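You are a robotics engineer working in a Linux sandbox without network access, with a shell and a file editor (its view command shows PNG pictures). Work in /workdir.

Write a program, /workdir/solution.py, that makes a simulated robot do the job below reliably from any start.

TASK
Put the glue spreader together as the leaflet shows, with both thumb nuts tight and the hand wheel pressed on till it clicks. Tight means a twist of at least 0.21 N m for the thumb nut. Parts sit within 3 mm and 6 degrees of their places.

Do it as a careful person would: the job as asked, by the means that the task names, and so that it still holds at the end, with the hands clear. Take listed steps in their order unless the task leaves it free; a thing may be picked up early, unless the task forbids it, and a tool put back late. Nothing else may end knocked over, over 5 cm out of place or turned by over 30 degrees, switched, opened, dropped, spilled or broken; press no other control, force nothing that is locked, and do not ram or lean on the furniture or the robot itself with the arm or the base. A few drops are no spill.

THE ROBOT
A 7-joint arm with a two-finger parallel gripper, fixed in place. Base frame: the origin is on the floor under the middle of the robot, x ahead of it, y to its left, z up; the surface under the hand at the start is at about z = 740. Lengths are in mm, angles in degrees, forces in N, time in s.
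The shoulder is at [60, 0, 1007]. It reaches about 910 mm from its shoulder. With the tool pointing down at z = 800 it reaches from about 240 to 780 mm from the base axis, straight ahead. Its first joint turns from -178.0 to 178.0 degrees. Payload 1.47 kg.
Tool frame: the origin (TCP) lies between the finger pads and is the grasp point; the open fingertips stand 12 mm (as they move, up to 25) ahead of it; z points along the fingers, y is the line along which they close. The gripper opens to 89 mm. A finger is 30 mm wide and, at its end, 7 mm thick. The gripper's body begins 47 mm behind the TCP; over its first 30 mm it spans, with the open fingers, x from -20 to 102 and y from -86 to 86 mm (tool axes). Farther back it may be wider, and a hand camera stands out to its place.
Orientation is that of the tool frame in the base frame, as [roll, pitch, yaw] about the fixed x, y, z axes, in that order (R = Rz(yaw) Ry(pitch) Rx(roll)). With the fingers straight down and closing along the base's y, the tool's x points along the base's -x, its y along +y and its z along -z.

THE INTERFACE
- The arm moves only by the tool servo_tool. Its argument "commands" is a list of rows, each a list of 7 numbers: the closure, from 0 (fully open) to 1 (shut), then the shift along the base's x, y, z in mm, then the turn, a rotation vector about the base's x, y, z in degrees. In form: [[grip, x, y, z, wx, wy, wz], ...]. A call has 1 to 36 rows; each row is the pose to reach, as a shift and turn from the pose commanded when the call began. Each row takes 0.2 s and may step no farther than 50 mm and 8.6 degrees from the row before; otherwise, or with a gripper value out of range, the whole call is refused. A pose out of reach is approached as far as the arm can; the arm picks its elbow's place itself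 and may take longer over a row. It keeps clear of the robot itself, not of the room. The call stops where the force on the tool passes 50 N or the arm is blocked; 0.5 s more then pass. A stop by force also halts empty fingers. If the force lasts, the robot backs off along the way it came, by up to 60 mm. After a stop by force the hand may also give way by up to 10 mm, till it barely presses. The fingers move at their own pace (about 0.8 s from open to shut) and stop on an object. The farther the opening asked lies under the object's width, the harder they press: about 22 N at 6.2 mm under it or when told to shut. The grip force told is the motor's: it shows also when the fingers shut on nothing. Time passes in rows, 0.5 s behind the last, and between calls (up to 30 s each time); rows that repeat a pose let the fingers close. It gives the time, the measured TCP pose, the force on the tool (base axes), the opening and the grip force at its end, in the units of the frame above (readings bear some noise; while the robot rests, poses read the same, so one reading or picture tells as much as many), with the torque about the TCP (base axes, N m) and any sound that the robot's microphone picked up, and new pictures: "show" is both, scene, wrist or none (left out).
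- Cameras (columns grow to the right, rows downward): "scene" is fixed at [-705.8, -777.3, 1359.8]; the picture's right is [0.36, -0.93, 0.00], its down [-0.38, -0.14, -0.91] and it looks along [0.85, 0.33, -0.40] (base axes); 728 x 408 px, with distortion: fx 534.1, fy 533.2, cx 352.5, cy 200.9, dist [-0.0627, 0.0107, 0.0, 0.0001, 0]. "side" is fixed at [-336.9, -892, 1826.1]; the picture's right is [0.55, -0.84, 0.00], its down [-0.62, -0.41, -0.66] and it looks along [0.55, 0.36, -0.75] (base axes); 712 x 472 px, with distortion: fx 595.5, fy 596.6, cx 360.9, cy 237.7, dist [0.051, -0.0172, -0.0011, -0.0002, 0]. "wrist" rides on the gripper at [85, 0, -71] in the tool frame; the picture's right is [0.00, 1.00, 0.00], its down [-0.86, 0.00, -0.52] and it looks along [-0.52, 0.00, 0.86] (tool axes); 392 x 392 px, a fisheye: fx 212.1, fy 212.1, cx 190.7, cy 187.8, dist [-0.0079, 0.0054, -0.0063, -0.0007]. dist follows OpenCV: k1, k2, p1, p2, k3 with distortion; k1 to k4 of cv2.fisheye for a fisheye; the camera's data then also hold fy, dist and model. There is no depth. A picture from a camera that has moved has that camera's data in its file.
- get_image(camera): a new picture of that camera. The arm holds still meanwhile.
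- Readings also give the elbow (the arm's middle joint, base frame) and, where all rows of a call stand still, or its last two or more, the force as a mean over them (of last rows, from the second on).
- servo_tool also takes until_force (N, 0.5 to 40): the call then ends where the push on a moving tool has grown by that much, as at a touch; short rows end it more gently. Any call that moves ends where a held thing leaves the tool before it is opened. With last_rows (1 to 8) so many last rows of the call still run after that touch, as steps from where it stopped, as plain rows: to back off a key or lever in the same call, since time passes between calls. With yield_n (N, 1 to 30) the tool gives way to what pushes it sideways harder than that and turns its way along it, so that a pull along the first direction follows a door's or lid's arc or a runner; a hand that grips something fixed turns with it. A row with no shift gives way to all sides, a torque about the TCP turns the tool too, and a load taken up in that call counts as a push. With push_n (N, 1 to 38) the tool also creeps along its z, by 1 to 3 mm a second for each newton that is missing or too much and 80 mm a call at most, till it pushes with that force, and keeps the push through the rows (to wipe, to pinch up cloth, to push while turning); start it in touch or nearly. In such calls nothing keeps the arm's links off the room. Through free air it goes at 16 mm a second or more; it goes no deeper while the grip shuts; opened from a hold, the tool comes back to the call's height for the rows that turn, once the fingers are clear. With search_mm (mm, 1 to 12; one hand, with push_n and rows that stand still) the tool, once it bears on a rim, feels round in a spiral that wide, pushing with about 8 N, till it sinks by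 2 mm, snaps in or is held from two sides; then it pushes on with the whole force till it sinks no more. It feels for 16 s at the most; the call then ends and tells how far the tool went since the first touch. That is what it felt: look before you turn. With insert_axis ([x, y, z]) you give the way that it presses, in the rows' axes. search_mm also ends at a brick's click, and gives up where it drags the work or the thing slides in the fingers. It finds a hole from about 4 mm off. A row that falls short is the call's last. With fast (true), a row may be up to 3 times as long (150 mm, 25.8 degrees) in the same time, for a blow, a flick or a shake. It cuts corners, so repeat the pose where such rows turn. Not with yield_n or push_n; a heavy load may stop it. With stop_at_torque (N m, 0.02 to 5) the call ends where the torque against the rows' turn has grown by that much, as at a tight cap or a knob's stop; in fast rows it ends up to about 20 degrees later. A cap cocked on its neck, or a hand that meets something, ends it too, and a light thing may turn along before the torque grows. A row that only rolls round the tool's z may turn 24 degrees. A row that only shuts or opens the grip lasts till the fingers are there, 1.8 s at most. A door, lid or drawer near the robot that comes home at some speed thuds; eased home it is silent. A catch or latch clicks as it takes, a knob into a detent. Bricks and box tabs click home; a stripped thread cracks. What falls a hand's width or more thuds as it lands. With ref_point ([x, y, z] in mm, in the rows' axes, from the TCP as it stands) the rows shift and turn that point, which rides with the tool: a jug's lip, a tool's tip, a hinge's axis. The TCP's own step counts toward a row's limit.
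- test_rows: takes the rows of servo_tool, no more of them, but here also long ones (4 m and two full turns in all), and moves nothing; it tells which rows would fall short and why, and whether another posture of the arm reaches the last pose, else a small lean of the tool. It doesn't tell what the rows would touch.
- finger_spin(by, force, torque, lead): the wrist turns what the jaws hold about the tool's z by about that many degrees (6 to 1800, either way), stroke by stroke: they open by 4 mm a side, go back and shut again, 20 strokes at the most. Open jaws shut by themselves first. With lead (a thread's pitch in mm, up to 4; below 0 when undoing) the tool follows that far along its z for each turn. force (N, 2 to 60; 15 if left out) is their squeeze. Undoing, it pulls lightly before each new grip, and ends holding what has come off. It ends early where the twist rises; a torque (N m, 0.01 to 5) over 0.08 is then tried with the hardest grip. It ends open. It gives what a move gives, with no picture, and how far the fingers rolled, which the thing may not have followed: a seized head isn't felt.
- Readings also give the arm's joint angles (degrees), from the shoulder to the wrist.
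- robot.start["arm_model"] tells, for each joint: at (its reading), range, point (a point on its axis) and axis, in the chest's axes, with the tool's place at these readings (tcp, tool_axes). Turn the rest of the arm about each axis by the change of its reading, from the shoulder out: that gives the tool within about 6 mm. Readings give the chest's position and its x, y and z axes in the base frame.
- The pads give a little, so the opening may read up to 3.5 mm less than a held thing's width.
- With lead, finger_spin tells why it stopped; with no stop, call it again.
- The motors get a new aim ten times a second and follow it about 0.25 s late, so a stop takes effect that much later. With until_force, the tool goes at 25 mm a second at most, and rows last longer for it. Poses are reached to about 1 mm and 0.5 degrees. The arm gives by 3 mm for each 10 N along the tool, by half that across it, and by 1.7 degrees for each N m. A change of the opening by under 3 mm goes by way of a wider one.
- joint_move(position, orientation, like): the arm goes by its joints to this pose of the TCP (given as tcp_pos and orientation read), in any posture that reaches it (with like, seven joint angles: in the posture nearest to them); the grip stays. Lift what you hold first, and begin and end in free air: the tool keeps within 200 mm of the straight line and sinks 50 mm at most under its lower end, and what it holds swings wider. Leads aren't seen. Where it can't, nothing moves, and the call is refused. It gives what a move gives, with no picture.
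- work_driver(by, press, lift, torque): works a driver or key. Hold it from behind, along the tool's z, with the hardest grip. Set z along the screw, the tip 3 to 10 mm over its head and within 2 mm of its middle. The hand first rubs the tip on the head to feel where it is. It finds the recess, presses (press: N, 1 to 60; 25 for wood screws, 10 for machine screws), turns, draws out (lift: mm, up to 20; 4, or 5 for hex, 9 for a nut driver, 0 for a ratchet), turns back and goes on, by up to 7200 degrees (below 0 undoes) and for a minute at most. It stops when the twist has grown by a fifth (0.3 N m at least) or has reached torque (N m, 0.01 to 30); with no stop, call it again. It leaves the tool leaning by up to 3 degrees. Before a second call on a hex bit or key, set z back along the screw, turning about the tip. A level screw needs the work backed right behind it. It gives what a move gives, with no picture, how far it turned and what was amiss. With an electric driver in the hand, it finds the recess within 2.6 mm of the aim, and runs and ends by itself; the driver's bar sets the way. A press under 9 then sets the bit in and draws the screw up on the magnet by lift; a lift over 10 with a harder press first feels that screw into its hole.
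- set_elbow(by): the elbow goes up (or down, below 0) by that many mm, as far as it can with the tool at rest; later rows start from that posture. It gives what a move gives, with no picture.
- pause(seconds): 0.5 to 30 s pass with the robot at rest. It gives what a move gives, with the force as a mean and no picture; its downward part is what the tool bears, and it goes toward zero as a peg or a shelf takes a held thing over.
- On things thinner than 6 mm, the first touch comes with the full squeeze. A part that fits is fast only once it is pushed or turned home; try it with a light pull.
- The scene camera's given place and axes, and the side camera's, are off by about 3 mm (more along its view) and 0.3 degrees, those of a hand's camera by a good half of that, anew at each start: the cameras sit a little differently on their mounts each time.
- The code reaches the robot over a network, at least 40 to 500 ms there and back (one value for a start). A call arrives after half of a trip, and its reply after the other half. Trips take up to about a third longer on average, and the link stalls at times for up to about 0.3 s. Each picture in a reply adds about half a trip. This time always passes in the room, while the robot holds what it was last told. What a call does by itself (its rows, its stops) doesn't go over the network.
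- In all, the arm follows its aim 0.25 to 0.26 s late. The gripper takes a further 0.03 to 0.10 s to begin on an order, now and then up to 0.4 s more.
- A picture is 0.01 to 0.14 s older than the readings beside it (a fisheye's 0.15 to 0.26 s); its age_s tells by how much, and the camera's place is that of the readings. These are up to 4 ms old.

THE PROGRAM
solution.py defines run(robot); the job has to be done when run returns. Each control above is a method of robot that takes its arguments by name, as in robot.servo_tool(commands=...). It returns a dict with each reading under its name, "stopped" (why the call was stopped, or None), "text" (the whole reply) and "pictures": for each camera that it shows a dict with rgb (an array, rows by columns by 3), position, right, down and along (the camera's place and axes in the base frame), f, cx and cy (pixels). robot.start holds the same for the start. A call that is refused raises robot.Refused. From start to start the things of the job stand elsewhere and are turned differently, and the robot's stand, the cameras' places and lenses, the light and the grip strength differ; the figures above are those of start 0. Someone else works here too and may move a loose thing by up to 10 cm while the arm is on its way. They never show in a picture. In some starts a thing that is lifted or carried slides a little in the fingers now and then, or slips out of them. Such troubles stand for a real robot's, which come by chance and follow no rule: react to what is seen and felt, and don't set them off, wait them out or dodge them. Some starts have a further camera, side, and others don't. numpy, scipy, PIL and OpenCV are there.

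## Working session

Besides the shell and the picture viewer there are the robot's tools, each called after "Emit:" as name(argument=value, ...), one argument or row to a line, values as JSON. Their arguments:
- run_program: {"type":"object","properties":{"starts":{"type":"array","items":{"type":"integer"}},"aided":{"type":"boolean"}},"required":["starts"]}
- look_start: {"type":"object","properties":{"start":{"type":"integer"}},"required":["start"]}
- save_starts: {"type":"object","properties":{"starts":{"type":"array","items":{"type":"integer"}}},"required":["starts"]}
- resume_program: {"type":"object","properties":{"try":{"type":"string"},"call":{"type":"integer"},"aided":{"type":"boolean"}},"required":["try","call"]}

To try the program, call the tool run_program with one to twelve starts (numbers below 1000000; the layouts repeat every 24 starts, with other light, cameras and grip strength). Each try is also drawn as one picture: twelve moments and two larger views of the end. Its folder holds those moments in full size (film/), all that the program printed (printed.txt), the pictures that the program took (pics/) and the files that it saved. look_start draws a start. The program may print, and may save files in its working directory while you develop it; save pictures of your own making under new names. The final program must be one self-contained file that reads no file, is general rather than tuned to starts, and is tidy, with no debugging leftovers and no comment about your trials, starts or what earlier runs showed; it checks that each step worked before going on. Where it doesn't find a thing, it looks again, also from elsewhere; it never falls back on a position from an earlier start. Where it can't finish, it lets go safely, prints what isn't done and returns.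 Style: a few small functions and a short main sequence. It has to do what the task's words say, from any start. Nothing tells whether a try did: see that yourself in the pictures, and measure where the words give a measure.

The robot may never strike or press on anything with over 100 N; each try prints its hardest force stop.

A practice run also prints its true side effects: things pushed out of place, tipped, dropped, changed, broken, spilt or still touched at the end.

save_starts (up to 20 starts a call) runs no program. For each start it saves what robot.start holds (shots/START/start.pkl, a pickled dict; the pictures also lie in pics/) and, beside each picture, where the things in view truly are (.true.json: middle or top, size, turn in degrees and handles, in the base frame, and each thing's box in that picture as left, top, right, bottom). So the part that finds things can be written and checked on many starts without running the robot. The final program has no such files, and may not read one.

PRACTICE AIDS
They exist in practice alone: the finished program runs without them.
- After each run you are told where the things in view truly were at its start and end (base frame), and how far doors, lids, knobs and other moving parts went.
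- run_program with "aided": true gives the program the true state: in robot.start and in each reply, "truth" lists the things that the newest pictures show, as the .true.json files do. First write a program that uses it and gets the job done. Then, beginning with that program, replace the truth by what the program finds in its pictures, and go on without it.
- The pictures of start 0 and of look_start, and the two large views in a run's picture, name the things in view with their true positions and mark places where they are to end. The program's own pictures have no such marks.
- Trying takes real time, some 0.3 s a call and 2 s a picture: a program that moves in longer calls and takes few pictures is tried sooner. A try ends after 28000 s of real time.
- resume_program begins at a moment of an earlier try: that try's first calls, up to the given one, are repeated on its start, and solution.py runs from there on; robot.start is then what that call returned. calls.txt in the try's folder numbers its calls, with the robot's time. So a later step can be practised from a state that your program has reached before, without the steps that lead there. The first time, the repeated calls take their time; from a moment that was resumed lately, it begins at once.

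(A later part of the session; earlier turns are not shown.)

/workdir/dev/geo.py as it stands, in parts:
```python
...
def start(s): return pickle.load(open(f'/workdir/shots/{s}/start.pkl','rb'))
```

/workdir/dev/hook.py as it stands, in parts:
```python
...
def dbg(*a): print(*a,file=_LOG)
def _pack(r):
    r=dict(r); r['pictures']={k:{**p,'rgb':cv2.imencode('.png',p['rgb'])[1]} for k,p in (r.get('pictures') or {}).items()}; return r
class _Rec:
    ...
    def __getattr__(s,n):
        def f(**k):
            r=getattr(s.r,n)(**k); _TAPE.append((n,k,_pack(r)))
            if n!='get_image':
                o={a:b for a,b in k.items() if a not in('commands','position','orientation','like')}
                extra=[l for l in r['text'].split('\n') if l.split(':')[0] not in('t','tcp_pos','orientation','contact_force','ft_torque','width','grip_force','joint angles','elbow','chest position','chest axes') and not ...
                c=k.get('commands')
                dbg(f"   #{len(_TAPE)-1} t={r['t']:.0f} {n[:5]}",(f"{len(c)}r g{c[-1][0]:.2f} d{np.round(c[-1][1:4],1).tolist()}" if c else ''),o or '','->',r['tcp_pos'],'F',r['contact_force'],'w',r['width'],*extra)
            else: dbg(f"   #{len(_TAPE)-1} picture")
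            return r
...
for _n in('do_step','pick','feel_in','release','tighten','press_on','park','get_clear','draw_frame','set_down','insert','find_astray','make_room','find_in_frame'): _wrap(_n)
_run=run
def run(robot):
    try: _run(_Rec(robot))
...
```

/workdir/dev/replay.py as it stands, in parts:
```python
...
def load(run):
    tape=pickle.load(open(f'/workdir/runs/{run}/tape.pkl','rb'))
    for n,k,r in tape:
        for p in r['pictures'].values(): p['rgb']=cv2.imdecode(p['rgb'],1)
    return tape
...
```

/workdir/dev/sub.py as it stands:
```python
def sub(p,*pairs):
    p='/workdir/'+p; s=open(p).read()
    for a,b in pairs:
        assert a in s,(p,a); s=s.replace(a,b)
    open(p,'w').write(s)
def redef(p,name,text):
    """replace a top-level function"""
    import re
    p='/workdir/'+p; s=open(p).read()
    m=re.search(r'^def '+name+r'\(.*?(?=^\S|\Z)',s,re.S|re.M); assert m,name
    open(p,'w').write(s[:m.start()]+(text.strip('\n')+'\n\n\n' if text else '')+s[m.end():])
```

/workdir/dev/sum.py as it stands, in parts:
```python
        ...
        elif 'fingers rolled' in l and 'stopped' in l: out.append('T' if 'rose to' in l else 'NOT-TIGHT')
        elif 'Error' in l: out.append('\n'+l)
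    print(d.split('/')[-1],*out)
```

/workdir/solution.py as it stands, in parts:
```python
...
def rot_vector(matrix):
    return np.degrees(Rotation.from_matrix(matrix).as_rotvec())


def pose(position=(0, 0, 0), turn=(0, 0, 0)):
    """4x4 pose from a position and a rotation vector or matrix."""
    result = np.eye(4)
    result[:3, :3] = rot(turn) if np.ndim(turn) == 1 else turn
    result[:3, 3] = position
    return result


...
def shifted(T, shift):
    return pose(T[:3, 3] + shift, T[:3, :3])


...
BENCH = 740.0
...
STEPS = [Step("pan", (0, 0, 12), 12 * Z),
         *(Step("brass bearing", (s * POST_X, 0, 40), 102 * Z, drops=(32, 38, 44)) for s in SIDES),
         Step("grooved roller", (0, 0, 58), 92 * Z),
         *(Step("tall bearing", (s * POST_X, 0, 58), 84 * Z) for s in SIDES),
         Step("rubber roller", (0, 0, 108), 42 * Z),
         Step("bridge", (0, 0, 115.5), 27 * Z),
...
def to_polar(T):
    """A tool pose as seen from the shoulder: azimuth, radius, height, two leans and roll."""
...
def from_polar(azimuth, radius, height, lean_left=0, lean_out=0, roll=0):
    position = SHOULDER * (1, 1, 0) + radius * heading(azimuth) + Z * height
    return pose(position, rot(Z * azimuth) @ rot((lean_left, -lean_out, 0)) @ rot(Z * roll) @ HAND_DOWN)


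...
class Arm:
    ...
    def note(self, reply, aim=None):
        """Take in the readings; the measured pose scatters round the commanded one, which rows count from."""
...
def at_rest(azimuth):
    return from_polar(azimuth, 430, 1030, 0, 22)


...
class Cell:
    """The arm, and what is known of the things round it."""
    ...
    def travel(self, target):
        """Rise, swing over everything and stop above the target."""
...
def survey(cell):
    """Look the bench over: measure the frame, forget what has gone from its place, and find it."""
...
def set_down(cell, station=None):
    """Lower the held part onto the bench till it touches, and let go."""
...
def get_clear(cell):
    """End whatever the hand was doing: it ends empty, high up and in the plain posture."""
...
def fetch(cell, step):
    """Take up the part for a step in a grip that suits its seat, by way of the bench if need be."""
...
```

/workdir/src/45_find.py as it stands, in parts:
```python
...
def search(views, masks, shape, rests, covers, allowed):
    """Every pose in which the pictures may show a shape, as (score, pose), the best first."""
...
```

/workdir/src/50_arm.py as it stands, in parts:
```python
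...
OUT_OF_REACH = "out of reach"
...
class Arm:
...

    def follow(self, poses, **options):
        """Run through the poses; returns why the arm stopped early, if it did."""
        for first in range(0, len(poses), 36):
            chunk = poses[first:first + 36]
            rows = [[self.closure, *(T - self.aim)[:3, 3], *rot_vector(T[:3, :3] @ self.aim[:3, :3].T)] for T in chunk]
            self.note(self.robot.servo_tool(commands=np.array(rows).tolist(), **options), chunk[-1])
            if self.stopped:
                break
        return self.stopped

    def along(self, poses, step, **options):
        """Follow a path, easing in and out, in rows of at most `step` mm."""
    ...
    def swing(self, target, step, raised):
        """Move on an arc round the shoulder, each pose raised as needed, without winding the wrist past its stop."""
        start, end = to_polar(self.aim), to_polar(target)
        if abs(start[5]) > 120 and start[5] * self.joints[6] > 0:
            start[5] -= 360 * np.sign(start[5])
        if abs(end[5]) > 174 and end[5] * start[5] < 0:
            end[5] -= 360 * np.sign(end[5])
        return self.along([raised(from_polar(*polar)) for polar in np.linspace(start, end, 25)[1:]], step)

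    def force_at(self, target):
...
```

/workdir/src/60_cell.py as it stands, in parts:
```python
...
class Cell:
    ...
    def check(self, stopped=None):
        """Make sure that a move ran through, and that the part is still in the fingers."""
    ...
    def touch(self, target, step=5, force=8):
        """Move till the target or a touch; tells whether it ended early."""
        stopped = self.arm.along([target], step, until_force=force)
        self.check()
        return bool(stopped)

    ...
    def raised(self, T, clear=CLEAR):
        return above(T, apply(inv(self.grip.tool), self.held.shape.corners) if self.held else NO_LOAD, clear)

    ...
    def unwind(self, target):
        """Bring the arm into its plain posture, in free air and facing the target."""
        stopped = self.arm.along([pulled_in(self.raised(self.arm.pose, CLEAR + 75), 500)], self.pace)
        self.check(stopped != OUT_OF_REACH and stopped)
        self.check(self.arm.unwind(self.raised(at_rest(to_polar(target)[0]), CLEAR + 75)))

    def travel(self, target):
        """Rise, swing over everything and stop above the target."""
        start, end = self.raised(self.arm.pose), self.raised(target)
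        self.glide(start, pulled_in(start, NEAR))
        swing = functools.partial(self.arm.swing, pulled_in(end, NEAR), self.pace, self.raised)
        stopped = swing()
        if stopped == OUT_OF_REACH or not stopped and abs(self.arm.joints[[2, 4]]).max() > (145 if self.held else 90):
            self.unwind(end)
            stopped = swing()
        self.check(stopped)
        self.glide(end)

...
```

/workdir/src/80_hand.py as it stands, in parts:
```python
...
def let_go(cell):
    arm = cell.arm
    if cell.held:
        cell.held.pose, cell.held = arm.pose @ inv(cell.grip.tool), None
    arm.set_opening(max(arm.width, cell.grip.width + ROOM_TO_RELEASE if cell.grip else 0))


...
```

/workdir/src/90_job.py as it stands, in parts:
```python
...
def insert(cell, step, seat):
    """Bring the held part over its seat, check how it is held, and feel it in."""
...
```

```bash
cd /workdir && sed -n 318,335p runs/028_start134/calls.txt | cut -c1-250; cat dev/replay.py | head -60; grep -c "joint" runs/028_start134/calls.txt; grep -h -i "refus" runs/*/calls.txt | cut -c1-300 | head
```

```text
318 869.3 s get_image
319 872.7 s servo_tool
320 873.9 s servo_tool
321 876.4 s servo_tool
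322 880.2 s servo_tool
323 887.5 s servo_tool
324 889.5 s servo_tool
325 891.1 s servo_tool
326 892.0 s servo_tool
327 893.1 s servo_tool
328 894.0 s servo_tool
329 895.3 s servo_tool
330 896.1 s servo_tool
331 897.1 s servo_tool
332 897.9 s servo_tool
333 899.3 s servo_tool
334 900.1 s servo_tool
335 901.1 s servo_tool
import sys,glob,pickle,cv2,numpy as np
def load(run):
    tape=pickle.load(open(f'/workdir/runs/{run}/tape.pkl','rb'))
    for n,k,r in tape:
        for p in r['pictures'].values(): p['rgb']=cv2.imdecode(p['rgb'],1)
    return tape
class End(BaseException): pass
class Replay:
    class Refused(Exception): pass
    def __init__(s,tape,stop=None): s.tape=tape; s.start=tape[0][2]; s.i=0; s.stop=stop or len(tape)
    def __getattr__(s,n):
        def f(**k):
            s.i+=1
            if s.i>=s.stop or s.tape[s.i][0]!=n: raise End(f'tape ends at {s.i}')
            return s.tape[s.i][2]
        return f
if __name__=='__main__':
    _LOGNAME='/workdir/dev/replay.txt'; _TAPENAME='/dev/null'
    open('/workdir/dev/all.py','w').write(''.join(open(f).read() for f in sorted(glob.glob('/workdir/src/*.py'))+['/workdir/dev/hook.py']))
    exec(compile(open('/workdir/dev/all.py').read(),'/workdir/dev/all.py','exec'))
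    try: run(Replay(load(sys.argv[1]),int(sys.argv[2]) if sys.argv[2:] else None))
    except End as e: print(e)
4
```

```bash
cd /workdir && cat src/*.py > solution.py && cat >> solution.py <<'EOF'


def run(robot):
    arm = Arm(robot)
    print(robot.start["arm_model"] if "arm_model" in robot.start else robot.start.keys())
    print("at", arm.pose[:3, 3], arm.joints, to_polar(arm.pose))
    def attempt(T, like):
        angles = Rotation.from_matrix(T[:3, :3]).as_euler("xyz", True)
        k = dict(position=T[:3, 3].tolist(), orientation=angles.tolist())
        if like: k["like"] = like
        try:
            arm.note(robot.joint_move(**k), T)
            print("OK", to_polar(T).round(), like, arm.joints, arm.stopped)
            return True
        except robot.Refused as e:
            print("refused", to_polar(T).round(), like, e)
    for T in (at_rest(61), from_polar(61, 430, 1150, 0, 22), from_polar(61, 550, 1200, 0, 45), from_polar(20, 430, 1100, 0, 22), arm.pose):
        for like in ([61, -20, 0, 130, 0, 50, 0], [30, -20, 0, 130, 0, 50, 0], None):
            if attempt(T, like):
                return
EOF
```

```text
(no output)
```

Emit:
resume_program(
  try="028_start134",
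  call=324,
)

```text
start 134: the program ran to its end; ended at 884 s after 1 calls; force stops 0; side effects: none; picture: runs/029_start134/film.png
truly, at the start (base frame, mm): spreader frame middle [529.0, 84.0, 819.0], turned 99.0 degrees; glue pan middle [721.0, -9.0, 756.0], turned -6.0 degrees; brass bearing middle [553.0, 267.0, 749.0], turned 141.0 degrees; tall bearing middle [335.0, 228.0, 765.0], turned -95.0 degrees; brass bearing middle [393.0, 80.0, 749.0], turned 26.0 degrees; tall bearing middle [800.0, 215.0, 765.0], turned -166.0 degrees; grooved roller middle [514.0, -288.0, 779.0], turned -154.0 degrees; rubber roller middle [580.0, -242.0, 779.0], turned -154.0 degrees; top bridge middle [618.0, 430.0, 755.0], turned -8.0 degrees; thumb nut middle [464.0, 512.0, 748.0], turned 31.0 degrees; thumb nut middle [699.0, 271.0, 748.0], turned 36.0 degrees; hand wheel middle [656.0, -205.0, 787.0], turned 133.0 degrees
truly, at the end (base frame, mm): spreader frame middle [529.0, 84.0, 819.0], turned 99.0 degrees; glue pan middle [510.0, 80.0, 769.0], turned -81.0 degrees; brass bearing middle [553.0, 267.0, 749.0], turned 141.0 degrees; tall bearing middle [334.0, 226.0, 765.0], turned -95.0 degrees; brass bearing middle [429.0, 68.0, 750.0], turned 13.0 degrees; tall bearing middle [800.0, 215.0, 765.0], turned -166.0 degrees; grooved roller middle [514.0, -288.0, 779.0], turned -154.0 degrees; rubber roller middle [580.0, -242.0, 779.0], turned -154.0 degrees; top bridge middle [618.0, 430.0, 755.0], turned -8.0 degrees; thumb nut middle [464.0, 512.0, 748.0], turned 31.0 degrees; thumb nut middle [699.0, 271.0, 748.0], turned 36.0 degrees; hand wheel middle [656.0, -205.0, 787.0], turned 133.0 degrees
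{'at': [96.94, -20.25, -59.09, 105.16, -17.32, 85.77, -139.2], 'range': [[-175.0, 175.0], [-116.0, 118.0], [-175.0, 175.0], [-3.0, 181.0], [-175.0, 175.0], [-95.0, 178.0], [-175.0, 175.0]], 'point': [[60.0, 0.0, 0.0], [60.0, 0.0, 0.0], [72.3, -100.7, 274.9], [113.9, -70.1, 284.2], [391.7, 139.2, 332.7], [391.7, 139.2, 332.7], [449.2, 188.8, 235.7]], 'axis': [[0.0, 0.0, 1.0], [-0.9927, -0.1208, 0.0], [0.0418, -0.3436, 0.9382], [-0.6071, 0.737, 0.297], [0.755, 0.6516, -0.0738], [-0.6534, 0.757, 0.0], [0.0, 0.0001, -1.0]], 'slides': [False, False, False, False, False, False, False], 'tcp': [449.2, 188.8, 86.0], 'tool_axes': [[-1.0, 0.0, 0.0], [0.0, 1.0, 0.0001], [0.0, 0.0001, -1.0]]}
at [ 307.3  419.2 1057.8] [ 118.4   97.1 -136.    99.9 -107.4  -82.4  175.2] [  59.46223405  486.70928695 1057.8         -48.02255162   29.15615011
  -39.57718983]
OK [  61.  430. 1030.   -0.   22.   -0.] [61, -20, 0, 130, 0, 50, 0] [ 59.5 -25.4   1.4 138.7   1.1  44.7  -0.6]
```

```bash
cd /workdir && python3 - <<'EOF'
import glob,re
for f in sorted(glob.glob('runs/*/log.txt')):
    L=open(f).read().split('\n'); g=None; prev=''
    for l in L:
        m=re.search(r'r g(\d\.\d\d) ',l)
        if m: g=m[1]; prev=l
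        if re.search(r't=\d+ joint',l) and g=='1.00':
            print(f[5:-8],l.strip()[:12],re.findall(r'w \S+',l),re.findall(r'\[[-\d, ]+\]$',prev),'->',re.findall(r'\[[-\d, ]+\]$',l))
print()
for f in sorted(glob.glob('runs/02*/log.txt')):
    L=open(f).read().split('\n')
    for i,l in enumerate(L):
        if 'out of reach, app' in l and '134' not in f: print(f[5:-8],l.strip()[:50],l[l.index('as the arm can'):][14:]); print('      next:',*[x.strip()[:24] for x in L[i+1:i+4]],sep=' | ')
EOF
```

```text
022_start52 #289 t=1111 servo 35r g1.00 d[0.1, -0.2, -155.6] { : row 33 (row 33: the arm would meet the robot's body; short by 5.0 mm and 0.0 degrees)
      next: | #290 t=1114 servo 11r g1 | #291 t=1115 servo 1r g1. | #292 picture
022_start52 #293 t=1123 servo 35r g1.00 d[-0.1, -0.0, -155.1]  : row 33 (row 33: the arm would meet the robot's body; short by 5.0 mm and 0.0 degrees)
      next: | #294 t=1126 servo 11r g1 | #295 t=1127 servo 1r g1. | #296 picture
022_start52 #297 t=1134 servo 34r g1.00 d[0.1, 0.0, -154.6] {' : row 31 (row 31: the arm would meet the robot's body; short by 3.0 mm and 0.0 degrees)
      next: | !! TROUBLE the hand whee | >> get_clear | #298 t=1142 servo 32r g1
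024_start76 #288 t=1046 servo 35r g1.00 d[0.1, -0.1, -155.1] { : row 13 (row 13: the arm would meet the robot's body; short by 5.0 mm and 0.0 degrees) [135, 113, -112, 159, 52, 96, 145]
      next: | #289 t=1048 servo 6r g1. | #290 t=1048 servo 1r g1. | #291 picture
024_start76 #292 t=1052 servo 34r g1.00 d[0.1, -0.1, -155.0] { : row 13 (row 13: the arm would meet the robot's body; short by 6.0 mm and 0.0 degrees) [135, 114, -112, 159, 53, 97, 145]
      next: | #293 t=1054 servo 6r g1. | #294 t=1055 servo 1r g1. | #295 picture
024_start76 #296 t=1059 servo 35r g1.00 d[0.2, -0.2, -155.2] { : row 13 (row 13: the arm would meet the robot's body; short by 5.0 mm and 0.0 degrees) [135, 113, -112, 159, 52, 97, 145]
      next: | !! TROUBLE the hand whee | >> get_clear | #297 t=1062 servo 14r g1
```

```bash
cd /workdir && cat src/*.py > solution.py && cat >> solution.py <<'EOF'


def run(robot):
    np.set_printoptions(suppress=True, precision=0, linewidth=200)
    cell = Cell(robot); arm = cell.arm
    get_clear(cell); survey(cell)
    fetch(cell, STEPS[4])
    cell.travel(at_rest(40))
    def attempt(T, like):
        angles = Rotation.from_matrix(T[:3, :3]).as_euler("xyz", True)
        k = dict(position=T[:3, 3].tolist(), orientation=angles.tolist())
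        if like: k["like"] = like
        try:
            arm.note(robot.joint_move(**k), T)
            print("OK", to_polar(T), like, arm.joints, arm.stopped, arm.width)
            return True
        except robot.Refused as e:
            print("refused", to_polar(T), like, e)
    plain = lambda a: [a, -20, 0, 130, 0, 50, 0]
    attempt(at_rest(61), plain(61))
    for _ in range(2):
        attempt(from_polar(59.5, 487, 1058, -48, 29, -40), [118, 97, -136, 100, -107, -82, 175])
        attempt(at_rest(61), plain(61)) or attempt(at_rest(61), plain(30)) or attempt(at_rest(61), None)
    attempt(from_polar(42, 478, 1030, 0, 30, -180), [111, 23, -87, 115, -133, -41, -43])
    attempt(at_rest(61), plain(61)) or attempt(at_rest(61), plain(30)) or attempt(at_rest(61), None)
    set_down(cell)
EOF
```

```text
(no output)
```

Emit:
run_program(
  starts=[38],
  aided=true,
)

```text
start 38: the program ran to its end; ended at 129 s after 54 calls; force stops 0; side effects: none; picture: runs/030_start38/film.png
truly, at the start (base frame, mm): spreader frame middle [529.0, 84.0, 819.0], turned 99.0 degrees; glue pan middle [721.0, -9.0, 756.0], turned -6.0 degrees; brass bearing middle [553.0, 267.0, 749.0], turned 141.0 degrees; tall bearing middle [335.0, 228.0, 765.0], turned -95.0 degrees; brass bearing middle [393.0, 80.0, 749.0], turned 26.0 degrees; tall bearing middle [800.0, 215.0, 765.0], turned -166.0 degrees; grooved roller middle [514.0, -288.0, 779.0], turned -154.0 degrees; rubber roller middle [580.0, -242.0, 779.0], turned -154.0 degrees; top bridge middle [618.0, 430.0, 755.0], turned -8.0 degrees; thumb nut middle [464.0, 512.0, 748.0], turned 31.0 degrees; thumb nut middle [699.0, 271.0, 748.0], turned 36.0 degrees; hand wheel middle [656.0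, -205.0, 787.0], turned 133.0 degrees; draining rack middle [584.0, -240.0, 771.0], turned -64.0 degrees
truly, at the end (base frame, mm): spreader frame middle [529.0, 84.0, 819.0], turned 99.0 degrees; glue pan middle [721.0, -9.0, 756.0], turned -6.0 degrees; brass bearing middle [553.0, 267.0, 749.0], turned 141.0 degrees; tall bearing middle [411.0, 310.0, 765.0], turned -45.0 degrees; brass bearing middle [393.0, 80.0, 749.0], turned 26.0 degrees; tall bearing middle [800.0, 215.0, 765.0], turned -166.0 degrees; grooved roller middle [514.0, -288.0, 779.0], turned -154.0 degrees; rubber roller middle [580.0, -242.0, 779.0], turned -154.0 degrees; top bridge middle [618.0, 430.0, 755.0], turned -8.0 degrees; thumb nut middle [464.0, 512.0, 748.0], turned 31.0 degrees; thumb nut middle [699.0, 271.0, 748.0], turned 36.0 degrees; hand wheel middle [656.0, -205.0, 787.0], turned 133.0 degrees
OK [  61.  430. 1030.   -0.   22.   -0.] [61, -20, 0, 130, 0, 50, 0] [ 60. -25.   1. 138.   1.  45.  -0.]  21.0
refused [  60.  487. 1058.  -48.   29.  -40.] [118, 97, -136, 100, -107, -82, 175] it found no way there; nothing moved
OK [  61.  430. 1030.   -0.   22.   -0.] [61, -20, 0, 130, 0, 50, 0] [ 60. -25.   1. 138.   1.  45.  -0.]  21.0
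refused [  60.  487. 1058.  -48.   29.  -40.] [118, 97, -136, 100, -107, -82, 175] it found no way there; nothing moved
OK [  61.  430. 1030.   -0.   22.   -0.] [61, -20, 0, 130, 0, 50, 0] [ 58. -25.   3. 138.   2.  45.  -1.]  21.0
refused [  42.  478. 1030.   -0.   30. -180.] [111, 23, -87, 115, -133, -41, -43] it found no way there; nothing moved
OK [  61.  430. 1030.   -0.   22.   -0.] [61, -20, 0, 130, 0, 50, 0] [ 56. -25.   5. 138.   3.  45.  -2.]  21.0
```

```bash
cd /workdir && export OMP_NUM_THREADS=1 OPENBLAS_NUM_THREADS=1 && cat > dev/joints.py <<'EOF'
import sys,glob,pickle,numpy as np
exec(''.join(open(f).read() for f in sorted(glob.glob('/workdir/src/*.py'))))
def rows(run):
    for i,(n,k,r) in enumerate(pickle.load(open(f'/workdir/runs/{run}/tape.pkl','rb'))):
        if 'joint angles' in r and n!='get_image':
            T=pose(r["tcp_pos"], Rotation.from_euler("xyz", r["orientation"], True).as_matrix())
            yield i,n,k,r,to_polar(T),np.array(r['joint angles'])
np.set_printoptions(suppress=True,precision=0,linewidth=200)
if __name__=='__main__':
    for i,n,k,r,p,j in rows(sys.argv[1]):
        if int(sys.argv[2])<=i<=int(sys.argv[3]): print(i,n[:5],p,j,'w',r['width'],'elbow',np.array(r['elbow']))
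EOF
python3 dev/joints.py 028_start134 296 326; grep -l test_rows runs/*/calls.txt | head -3; python3 - <<'EOF'
import sys,glob; sys.path.insert(0,'/workdir/dev')
from joints import *
for d in sorted(glob.glob('/workdir/runs/02[2-8]*/tape.pkl')):
    run=d.split('/')[-2]; held=False; was=False
    for i,n,k,r,p,j in rows(run):
        if 'commands' in k: held=k['commands'][-1][0]==1 and r['width']>1
        bad=abs(j[4])>90 or j[5]<0 or abs(j[2])>90 or abs(j[6])>168
        if held and bad and not was: print(run,i,p,j)
        was=held and bad
EOF
```

```text
297 servo [ 43. 500. 950.  -0.  -0.   0.] [ 29.   7.  14. 112.  -2.  62.   1.] w 88.3 elbow [ 130.   52. 1290.]
298 servo [ 43. 500. 841.  -0.  -0.   0.] [ 35.  15.   8. 120.  -3.  45.   2.] w 88.3 elbow [ 161.   78. 1275.]
300 servo [ 42. 500. 951.  -0.   0.   0.] [ 34.   7.   9. 112.  -1.  62.   1.] w 88.3 elbow [ 128.   58. 1291.]
301 servo [ 46. 438. 969. -23.  43. 136.] [ 28. -26.  20. 154. -68.  16. -72.] w 88.3 elbow [ -20.  -24. 1292.]
302 servo [ 46. 439. 809. -23.  44. 137.] [  23.    5.   29.  150. -123.   32.  -15.] w 88.3 elbow [ 118.   53. 1294.]
304 servo [ 46. 438. 969. -23.  44. 137.] [ 27. -26.  20. 154. -67.  15. -72.] w 88.3 elbow [ -22.  -22. 1292.]
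305 servo [ 40. 467. 959.  15.  22. -97.] [ 26. -12.   9. 138.  32.  36.  69.] w 88.3 elbow [  48.    4. 1308.]
306 servo [  39.  471.  955.   21.   19. -136.] [ 21.  -8.   9. 134.  37.  44. 104.] w 88.3 elbow [  65.   10. 1302.]
307 servo [  39.  471.  830.   21.   19. -136.] [ 23.   7.  11. 138.  52.  27.  85.] w 88.3 elbow [ 137.   43. 1290.]
309 servo [  39.  470.  955.   21.   19. -136.] [ 21.  -8.   9. 134.  37.  44. 103.] w 88.3 elbow [  62.    9. 1303.]
310 servo [ 46. 472. 958. -21.  19.  66.] [ 35.  -9.  18. 134. -31.  42. -37.] w 88.3 elbow [  53.   17. 1302.]
311 servo [ 46. 470. 830. -21.  19.  66.] [ 33.   8.  18. 138. -58.  30. -12.] w 88.3 elbow [ 122.   61. 1293.]
313 servo [ 46. 469. 957. -21.  19.  66.] [ 34.  -9.  19. 135. -31.  42. -38.] w 88.3 elbow [  51.   14. 1305.]
314 servo [  42.  456.  954.   -0.   30. -180.] [  60.  -18.  -18.  150.  -15.   18. -169.] w 88.3 elbow [  50.  -48. 1301.]
316 servo [  42.  456.  954.   -0.   30. -180.] [  60.  -18.  -18.  150.  -15.   18. -169.] w 45.6 elbow [  50.  -48. 1301.]
317 servo [  43.  457.  813.   -0.   30. -180.] [  52.    7.  -12.  155.  -13.  -12. -169.] w 45.6 elbow [ 123.   62. 1291.]
319 servo [  42.  479.  773.    0.   30. -180.] [  56.   20.  -19.  148.  -24.  -19. -158.] w 45.6 elbow [ 155.  111. 1264.]
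320 servo [  42.  479.  773.    0.   30. -180.] [  56.   20.  -19.  148.  -24.  -19. -158.] w 34.1 elbow [ 156.  111. 1268.]
321 servo [  42.  479.  799.   -0.   30. -180.] [  54.   14.  -17.  149.  -27.  -14. -157.] w 34.1 elbow [ 143.   86. 1280.]
322 servo [  43.  479.  958.   -0.   30. -180.] [ 111.   23.  -87.  115. -133.  -41.  -43.] w 34.1 elbow [  64.  126. 1276.]
323 servo [ 59. 490. 979. -48.  29. -39.] [ 110.  118. -145.  108.  -90.  -94.  175.] w 34.1 elbow [ -9. 274. 907.]
324 servo [  59.  491. 1052.  -48.   29.  -39.] [ 118.   98. -135.  100. -107.  -82.  175.] w 34.1 elbow [ -46.  276. 1005.]
325 servo [  60.  490. 1039.  -48.   29.  -42.] [ 108.  109. -148.  102.  -94.  -94.  175.] w 34.1 elbow [ -5. 284. 954.]
326 servo [  60.  490. 1039.  -48.   29.  -42.] [ 108.  109. -148.  102.  -94.  -94.  175.] w 34.1 elbow [ -5. 284. 954.]
runs/023_start52/calls.txt
022_start49 67 [ 30. 473. 974.   0.  -0. 179.] [ 127.   -6.  -95.  115.   -7.   65. -174.]
022_start52 125 [-40. 454. 793.   2.  -7. 163.] [ -27.   18.  -13.  124.    9.   45. -170.]
022_start52 287 [  5. 255. 969. -10.   7. 178.] [-14. -56.  23. 158.  10.  68. 175.]
022_start59 154 [ 46. 630. 955.  17.  50.  18.] [-15.  31.  54. 121. -57.  -7.  20.]
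022_start64 69 [-59. 629. 974.   0.   0.  11.] [  86.  -46. -120.   69.  -39.   85.    8.]
022_start64 321 [ -60.  437.  970.  -13.   11. -167.] [-89. -15.  33. 134.  -7.  50. 175.]
022_start69 337 [ -36.  440.  971.   -8.    9. -167.] [-44. -12.  10. 132.  -8.  52. 175.]
022_start69 363 [ -37.  440.  816.   -8.    9. -167.] [-137.  -20.  106.  142.   24.   26.  154.]
022_start69 408 [ -36.  440.  816.   -8.   10. -168.] [-136.  -22.  105.  142.   28.   26.  152.]
022_start69 516 [ -36.  439.  971.   -8.    9. -167.] [-44. -12.  10. 132.  -8.  52. 175.]
024_start73 67 [  30.  471.  973.    0.   -0. -180.] [ -51.   39.   98.  113.  -40.   77. -150.]
024_start76 286 [  7. 236. 967. -33.   5. 178.] [ 131.  106. -123.  155.   42.   94.  143.]
024_start80 90 [   5.  615.  957.    7.    2. -100.] [-136.  -45.  115.   78.   48.   83.   74.]
024_start88 367 [ -59.  438.  970.  -13.   10. -167.] [-90. -15.  35. 133.  -7.  50. 175.]
024_start92 258 [  3. 265. 967. -33.   6. 179.] [ 127.   96. -120.  153.   41.   85.  147.]
024_start94 54 [ 15. 358. 771.  -8.  13. -32.] [-75. -10.  96. 162.   0.   5.  38.]
026_start100 247 [-40. 454. 793.   2.  -7. 163.] [ -18.   19.  -23.  125.   13.   46. -173.]
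026_start97 69 [ 30. 472. 972.  -0.  -0. 180.] [ -50.   41.   98.  113.  -42.   78. -148.]
026_start97 92 [ 30. 470. 974.   0.  -0. 180.] [ -51.   40.   98.  113.  -40.   78. -150.]
028_start121 72 [ 30. 476. 973.  -0.  -0. 179.] [ -48.   45.   99.  112.  -45.   81. -146.]
028_start134 320 [  42.  479.  773.    0.   30. -180.] [  56.   20.  -19.  148.  -24.  -19. -158.]
```

```bash
cd /workdir && cut -c1-600 runs/023_start52/printed.txt | head -12; grep -n -A12 "test_rows" runs/023_start52/solution.py | head -40
```

```text
would fall short: row 23, 24, 25, 26, 27 (row 23: the arm would meet the robot's body; short by 4.0 mm and 0.0 degrees; no clear posture reaches the last pose from here; it does with the tool turned by [-20.0, 22.0, 0.0] degrees about the base axes)
770 178 0 0 (190, "the arm would meet the robot's")
770 178 -30 5 (260, "the arm would meet the robot's")
770 178 0 -20 every row is in reach
770 135 0 0 (170, 'joint 4 at its end ')
770 90 0 0 (170, 'joint 4 at its end ')
770 0 0 0 (170, 'joint 4 at its end ')
770 0 0 20 (260, "the arm would meet the robot's")
815 178 0 0 (160, "the arm would meet the robot's")
815 178 -30 5 (280, "the arm would meet the robot's")
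815 178 0 -20 every row is in reach
815 135 0 0 (150, 'joint 2, 4 at its end ')
201:        r=robot.test_rows(commands=np.array(rows).tolist())
202-        import re
203-        m=re.search(r'row (\d+): ([^;(]*)',r['text'])
204-        if first: print(r['text'][:500]); first=False
205-        print(z,roll,ll,lo,(380-10*(int(m[1])-4),m[2][:30]) if m else r['text'][:60])
```

```bash
cd /workdir && python3 - <<'EOF'
import sys; sys.path.insert(0,'dev')
from sub import sub
sub('src/50_arm.py',
('''    def follow(self, poses, **options):
''','''    def rows(self, poses):
        return np.array([[self.closure, *(T - self.aim)[:3, 3], *rot_vector(T[:3, :3] @ self.aim[:3, :3].T)]
                         for T in poses]).tolist()

    def can_follow(self, poses):
        return "fall short" not in self.robot.test_rows(commands=self.rows(poses))["text"]

    def follow(self, poses, **options):
'''),
('''            rows = [[self.closure, *(T - self.aim)[:3, 3], *rot_vector(T[:3, :3] @ self.aim[:3, :3].T)] for T in chunk]
            self.note(self.robot.servo_tool(commands=np.array(rows).tolist(), **options), chunk[-1])
''','''            self.note(self.robot.servo_tool(commands=self.rows(chunk), **options), chunk[-1])
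'''),
('each pose raised as needed, without winding the wrist past its stop.','each pose raised as needed, rolling the way that the wrist can go.'),
('''        return self.along([raised(from_polar(*polar)) for polar in np.linspace(start, end, 25)[1:]], step)
''','''        other_way = np.r_[end[:5], end[5] - np.copysign(360, end[5] - start[5])]
        arcs = [[raised(from_polar(*polar)) for polar in np.linspace(start, e, 25)[1:]] for e in (end, other_way)]
        return self.along(next(filter(self.can_follow, arcs), arcs[0]), step)
'''))
sub('src/60_cell.py',
('''            stopped = swing()
        self.check(stopped)
''','''            stopped = swing()
        self.shunned += [target] * (stopped == OUT_OF_REACH)
        self.check(stopped)
'''))
sub('src/80_hand.py',
('''        set_down(cell)
    let_go(cell)
''','''        with contextlib.suppress(Trouble):
            set_down(cell)
        if cell.held:
            cell.touch(shifted(arm.pose, Z * (BENCH - arm.pose[2, 3])), force=5)
    let_go(cell)
'''))
sub('dev/hook.py',
("""            r=getattr(s.r,n)(**k); _TAPE.append((n,k,_pack(r)))
            if n!='get_image':""","""            try: r=getattr(s.r,n)(**k)
            except s.Refused as e: dbg('   REFUSED',n,e); raise
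            _TAPE.append((n,k,_pack(r)))
            if n=='test_rows':
                if 'fall short' in r['text']: dbg('   TEST',r['text'][:200])
            elif n!='get_image':"""))
sub('dev/sum.py',("        elif 'Error' in l","        elif l.startswith(('   TEST','   REFUSED')): out.append(l.split()[0])\n        elif 'Error' in l"))
sub('dev/joints.py',("n!='get_image'","n not in('get_image','test_rows')"))
EOF
./build.sh && python3 - <<'EOF'
s=open('/workdir/solution.py').read()
s=s.replace("_run=run\n",'''def _run(robot):
    cell = Cell(robot); arm = cell.arm
    get_clear(cell); survey(cell)
    fetch(cell, STEPS[4])
    old = Arm.can_follow
    def show(s): print(s, to_polar(arm.pose).round(), arm.joints.round(), arm.stopped, arm.width)
    def flip():
        cell.unwind(at_rest(42))
        arm.swing(from_polar(46, 469, 990, -21, 19, 66), 20, cell.raised)
        arm.swing(from_polar(42, 456, 990, 0, 30, -179.9), 20, cell.raised); show("over")
        arm.along([from_polar(42, 456, 813, 0, 30, -179.9), from_polar(42, 479, 810, 0, 30, -179.9)], 5); show("down")
        arm.along([from_polar(42, 479, 958, 0, 30, -179.9)], 20); show("up")
    goal = from_polar(61, 491, 800, -53, 29, -61)
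    for blind in (False, True):
        flip()
        if blind:
            Arm.can_follow = lambda s, p: True
            arm.swing(cell.raised(goal), 20, cell.raised); show("blind")
            Arm.can_follow = old
        try:
            cell.travel(goal); show("travelled")
            cell.touch(goal); show("lowered")
            cell.travel(at_rest(42)); show("rest")
        except Trouble as e:
            show(str(e))
    get_clear(cell); show("clear")
''')
open('/workdir/solution.py','w').write(s)
EOF
```

```text
1600 solution.py
```

Emit:
run_program(
  starts=[38],
  aided=true,
)

```text
start 38: the program ran to its end; ended at 196 s after 88 calls; force stops 0; side effects: none; picture: runs/031_start38/film.png
truly, at the start (base frame, mm): spreader frame middle [529.0, 84.0, 819.0], turned 99.0 degrees; glue pan middle [721.0, -9.0, 756.0], turned -6.0 degrees; brass bearing middle [553.0, 267.0, 749.0], turned 141.0 degrees; tall bearing middle [335.0, 228.0, 765.0], turned -95.0 degrees; brass bearing middle [393.0, 80.0, 749.0], turned 26.0 degrees; tall bearing middle [800.0, 215.0, 765.0], turned -166.0 degrees; grooved roller middle [514.0, -288.0, 779.0], turned -154.0 degrees; rubber roller middle [580.0, -242.0, 779.0], turned -154.0 degrees; top bridge middle [618.0, 430.0, 755.0], turned -8.0 degrees; thumb nut middle [464.0, 512.0, 748.0], turned 31.0 degrees; thumb nut middle [699.0, 271.0, 748.0], turned 36.0 degrees; hand wheel middle [656.0, -205.0, 787.0], turned 133.0 degrees; draining rack middle [584.0, -240.0, 771.0], turned -64.0 degrees
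truly, at the end (base frame, mm): spreader frame middle [529.0, 84.0, 819.0], turned 99.0 degrees; glue pan middle [721.0, -9.0, 756.0], turned -6.0 degrees; brass bearing middle [553.0, 267.0, 749.0], turned 141.0 degrees; tall bearing middle [354.0, 593.0, 750.0], turned -138.0 degrees; brass bearing middle [393.0, 80.0, 749.0], turned 26.0 degrees; tall bearing middle [800.0, 215.0, 765.0], turned -166.0 degrees; grooved roller middle [514.0, -288.0, 779.0], turned -154.0 degrees; rubber roller middle [580.0, -242.0, 779.0], turned -154.0 degrees; top bridge middle [618.0, 430.0, 755.0], turned -8.0 degrees; thumb nut middle [464.0, 512.0, 748.0], turned 31.0 degrees; thumb nut middle [699.0, 271.0, 748.0], turned 36.0 degrees; hand wheel middle [656.0, -205.0, 787.0], turned 133.0 degrees
over [ 42. 456. 990.  -0.  30. 179.] [  64.  -23.  -22.  146.  -19.   26. -165.] stopped in row 18: the held thing left the tool; the commanded pose is now the measured one 0.1
down [ 42. 479. 809.  -0.  30. 180.] [  48.   11.  -11.  150.  -21.  -11. -162.]  0.1
up [  42.  478.  958.    0.   30. -180.] [ 108.   17.  -82.  114. -142.  -38.  -36.]  0.1
the tall bearing slipped out of the fingers [  42.  479.  985.    0.   30. -180.] [ 112.   18.  -85.  111. -144.  -42.  -33.]  0.1
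over [  42.  456.  990.    0.   30. -180.] [  60.  -22.  -19.  146.  -15.   26. -169.]  0.1
down [  42.  478.  810.    0.   30. -180.] [  48.   11.  -10.  150.  -17.  -12. -166.]  0.1
up [  42.  478.  958.   -0.   30. -180.] [ 110.   20.  -84.  115. -138.  -39.  -38.]  0.1
blind [ 59. 488. 956. -48.  29. -37.] [ 116.  118. -137.  110.  -93.  -88.  176.] out of reach 0.1
travelled [ 61. 491. 952. -53.  29. -61.] [ 29.   7.  56. 130. -76.  70. 130.]  0.1
lowered [ 61. 489. 799. -53.  29. -61.] [ 41.  34.  45. 128. -94.  80. 149.]  0.1
rest [  42.  430. 1031.    0.   22.   -0.] [ 44. -26.  -2. 139.  -1.  45.   1.]  0.1
clear [  42.  430. 1030.   -0.   22.   -0.] [ 36. -26.   5. 139.   4.  45.  -3.]  88.5
```

```bash
cd /workdir && python3 dev/sum.py 024_start86 | cut -c1-400; grep -c "TEST" runs/031_start38/log.txt; grep "TEST\|REFUSED" runs/031_start38/log.txt | cut -c1-250; sed -i 's/^    fetch(cell, STEPS\[4\])$/    fetch(cell, STEPS[4])/' solution.py; python3 - <<'EOF'
s=open('/workdir/solution.py').read()
s=s.replace("""        flip()
""","""        if not cell.held:
            get_clear(cell); survey(cell); fetch(cell, STEPS[4])
        flip()
""")
open('/workdir/solution.py','w').write(s)
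EOF
```

```text
024_start86 | pan <x0.0 z3.2 r0> 0 (.52 1.1) | bras 0 (.59 0.8) | bras 
    !! the fingers did not get hold of the brass bearing find_astray inspect t0 | bras 3 (.61 0.9) | groo 0 (.68 0.9) | tall 0 (.60 0.5) | tall park set_down 0 (.76 0.5) | rubb 0 (.67 1.0) | brid 0 (.79 0.5) | thum 4 T (.64 0.6) | thum 2 T (.54 0.3) | hand <x-0.3 z-1.1 r0> 0 *snap
2
   TEST would fall short: row 3, 4, 5, 6, 7, 8, 9, 10, 11, 12, 13, 14, 15, 16, 17, 18, 19, 20, 21, 22, 23, 24 (row 3: joint 2, 7 at its end (1 is at the shoulder); short by 4.0 mm and 2.0 degrees; another pos
   TEST would fall short: row 13, 14, 15, 16, 17, 18, 19, 20, 21, 22, 23, 24 (row 13: joint 2, 6, 7 at its end (1 is at the shoulder); short by 3.0 mm and 176.0 degrees; another posture of the arm reaches the
```

Emit:
run_program(
  starts=[86,14],
  aided=true,
)

```text
start 86: the program ran to its end; ended at 228 s after 108 calls; force stops 0; side effects: none; picture: runs/032_start86/film.png
truly, at the start (base frame, mm): spreader frame middle [529.0, 84.0, 819.0], turned 99.0 degrees; glue pan middle [721.0, -9.0, 756.0], turned -6.0 degrees; brass bearing middle [553.0, 267.0, 749.0], turned 141.0 degrees; tall bearing middle [335.0, 228.0, 765.0], turned -95.0 degrees; brass bearing middle [393.0, 80.0, 749.0], turned 26.0 degrees; tall bearing middle [800.0, 215.0, 765.0], turned -166.0 degrees; grooved roller middle [514.0, -288.0, 779.0], turned -154.0 degrees; rubber roller middle [580.0, -242.0, 779.0], turned -154.0 degrees; top bridge middle [618.0, 430.0, 755.0], turned -8.0 degrees; thumb nut middle [464.0, 512.0, 748.0], turned 31.0 degrees; thumb nut middle [699.0, 271.0, 748.0], turned 36.0 degrees; hand wheel middle [656.0, -205.0, 787.0], turned 133.0 degrees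; draining rack middle [584.0, -240.0, 771.0], turned -64.0 degrees
truly, at the end (base frame, mm): spreader frame middle [529.0, 84.0, 819.0], turned 99.0 degrees; glue pan middle [721.0, -9.0, 756.0], turned -6.0 degrees; brass bearing middle [553.0, 267.0, 749.0], turned 141.0 degrees; tall bearing middle [410.0, 310.0, 765.0], turned -45.0 degrees; brass bearing middle [393.0, 80.0, 749.0], turned 26.0 degrees; tall bearing middle [800.0, 215.0, 765.0], turned -166.0 degrees; grooved roller middle [514.0, -288.0, 779.0], turned -154.0 degrees; rubber roller middle [580.0, -242.0, 779.0], turned -154.0 degrees; top bridge middle [618.0, 430.0, 755.0], turned -8.0 degrees; thumb nut middle [464.0, 512.0, 748.0], turned 31.0 degrees; thumb nut middle [699.0, 271.0, 748.0], turned 36.0 degrees; hand wheel middle [656.0, -205.0, 787.0], turned 133.0 degrees
over [  42.  456.  990.    0.   30. -180.] [  65.  -23.  -23.  146.  -19.   26. -166.]  21.2
down [ 42. 479. 810.  -0.  30. 180.] [  49.   11.  -11.  150.  -19.  -11. -163.]  20.8
up [  42.  479.  958.    0.   30. -180.] [ 109.   18.  -82.  114. -141.  -38.  -37.]  20.8
travelled [ 61. 492. 970. -53.  29. -61.] [ 127.  108. -127.  106. -107.  -75. -156.]  20.8
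lowered [ 61. 491. 944. -53.  29. -61.] [ 125.  114. -129.  107. -102.  -78. -155.] out of reach 20.8
the arm was stopped: out of reach [ 57. 478. 988. -42.  28. -49.] [ 124.   97. -124.  109. -107.  -75. -175.] out of reach 20.8
over [  42.  456.  990.    0.   30. -180.] [ 108.   59. -111.  122. -100.  -76.  -65.]  20.8
down [  42.  479.  810.    0.   30. -179.] [102.  64. -85. 134. -74. -62. -84.]  20.8
up [  42.  479.  958.    0.   30. -180.] [ 106.   59. -105.  121.  -97.  -72.  -66.]  20.8
blind [ 59. 490. 974. -48.  29. -38.] [ 112.  118. -143.  108.  -91.  -92.  175.] out of reach 20.8
the arm was stopped: out of reach [  59.  489. 1036.  -49.   29.  -42.] [ 107.  110. -149.  103.  -94.  -95.  175.] out of reach 20.8
clear [  42.  430. 1030.   -0.   22.   -0.] [ 35. -26.   6. 139.   4.  45.  -3.]  89.0

start 14: the program ran to its end; ended at 220 s after 105 calls; force stops 0; side effects: none; picture: runs/032_start14/film.png
truly, at the start (base frame, mm): spreader frame middle [529.0, 84.0, 819.0], turned 99.0 degrees; glue pan middle [721.0, -9.0, 756.0], turned -6.0 degrees; brass bearing middle [553.0, 267.0, 749.0], turned 141.0 degrees; tall bearing middle [335.0, 228.0, 765.0], turned -95.0 degrees; brass bearing middle [393.0, 80.0, 749.0], turned 26.0 degrees; tall bearing middle [800.0, 215.0, 765.0], turned -166.0 degrees; grooved roller middle [514.0, -288.0, 779.0], turned -154.0 degrees; rubber roller middle [580.0, -242.0, 779.0], turned -154.0 degrees; top bridge middle [618.0, 430.0, 755.0], turned -8.0 degrees; thumb nut middle [464.0, 512.0, 748.0], turned 31.0 degrees; thumb nut middle [699.0, 271.0, 748.0], turned 36.0 degrees; hand wheel middle [656.0, -205.0, 787.0], turned 133.0 degrees; draining rack middle [584.0, -240.0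, 771.0], turned -64.0 degrees
truly, at the end (base frame, mm): spreader frame middle [529.0, 84.0, 819.0], turned 99.0 degrees; glue pan middle [721.0, -9.0, 756.0], turned -6.0 degrees; brass bearing middle [553.0, 267.0, 749.0], turned 141.0 degrees; tall bearing middle [410.0, 311.0, 765.0], turned -45.0 degrees; brass bearing middle [393.0, 80.0, 749.0], turned 26.0 degrees; tall bearing middle [800.0, 215.0, 765.0], turned -166.0 degrees; grooved roller middle [514.0, -288.0, 779.0], turned -154.0 degrees; rubber roller middle [580.0, -242.0, 779.0], turned -154.0 degrees; top bridge middle [618.0, 430.0, 755.0], turned -8.0 degrees; thumb nut middle [464.0, 512.0, 748.0], turned 31.0 degrees; thumb nut middle [699.0, 271.0, 748.0], turned 36.0 degrees; hand wheel middle [656.0, -205.0, 787.0], turned 133.0 degrees
over [  42.  457.  990.    0.   30. -180.] [  65.  -23.  -23.  146.  -19.   26. -167.]  20.6
down [ 42. 479. 810.   0.  30. 180.] [  47.   11.   -9.  150.  -19.  -11. -164.]  20.6
up [  42.  479.  957.    0.   30. -180.] [ 108.   18.  -82.  114. -141.  -38.  -37.]  20.6
travelled [ 61. 491. 968. -53.  29. -61.] [ 127.  108. -126.  106. -107.  -74. -156.]  20.6
lowered [ 61. 491. 948. -53.  29. -61.] [ 126.  113. -127.  108. -104.  -76. -155.] out of reach 20.6
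the arm was stopped: out of reach [ 57. 478. 990. -42.  28. -48.] [ 124.   96. -124.  109. -108.  -75. -175.] out of reach 20.6
over [ 42. 456. 990.   0.  30. 180.] [ 108.   59. -111.  122. -100.  -76.  -64.]  20.6
down [ 42. 479. 809.   0.  30. 180.] [102.  64. -85. 133. -74. -62. -83.]  20.6
up [ 42. 479. 958.  -0.  30. 180.] [ 106.   58. -104.  120.  -97.  -71.  -65.]  20.6
blind [ 59. 489. 973. -48.  29. -38.] [ 112.  118. -143.  109.  -91.  -92.  175.] out of reach 20.6
the arm was stopped: out of reach [  59.  489. 1037.  -49.   29.  -42.] [ 107.  109. -149.  102.  -94.  -95.  175.] out of reach 20.6
clear [  42.  430. 1030.    0.   22.    0.] [ 35. -26.   6. 139.   4.  45.  -3.]  88.7
```

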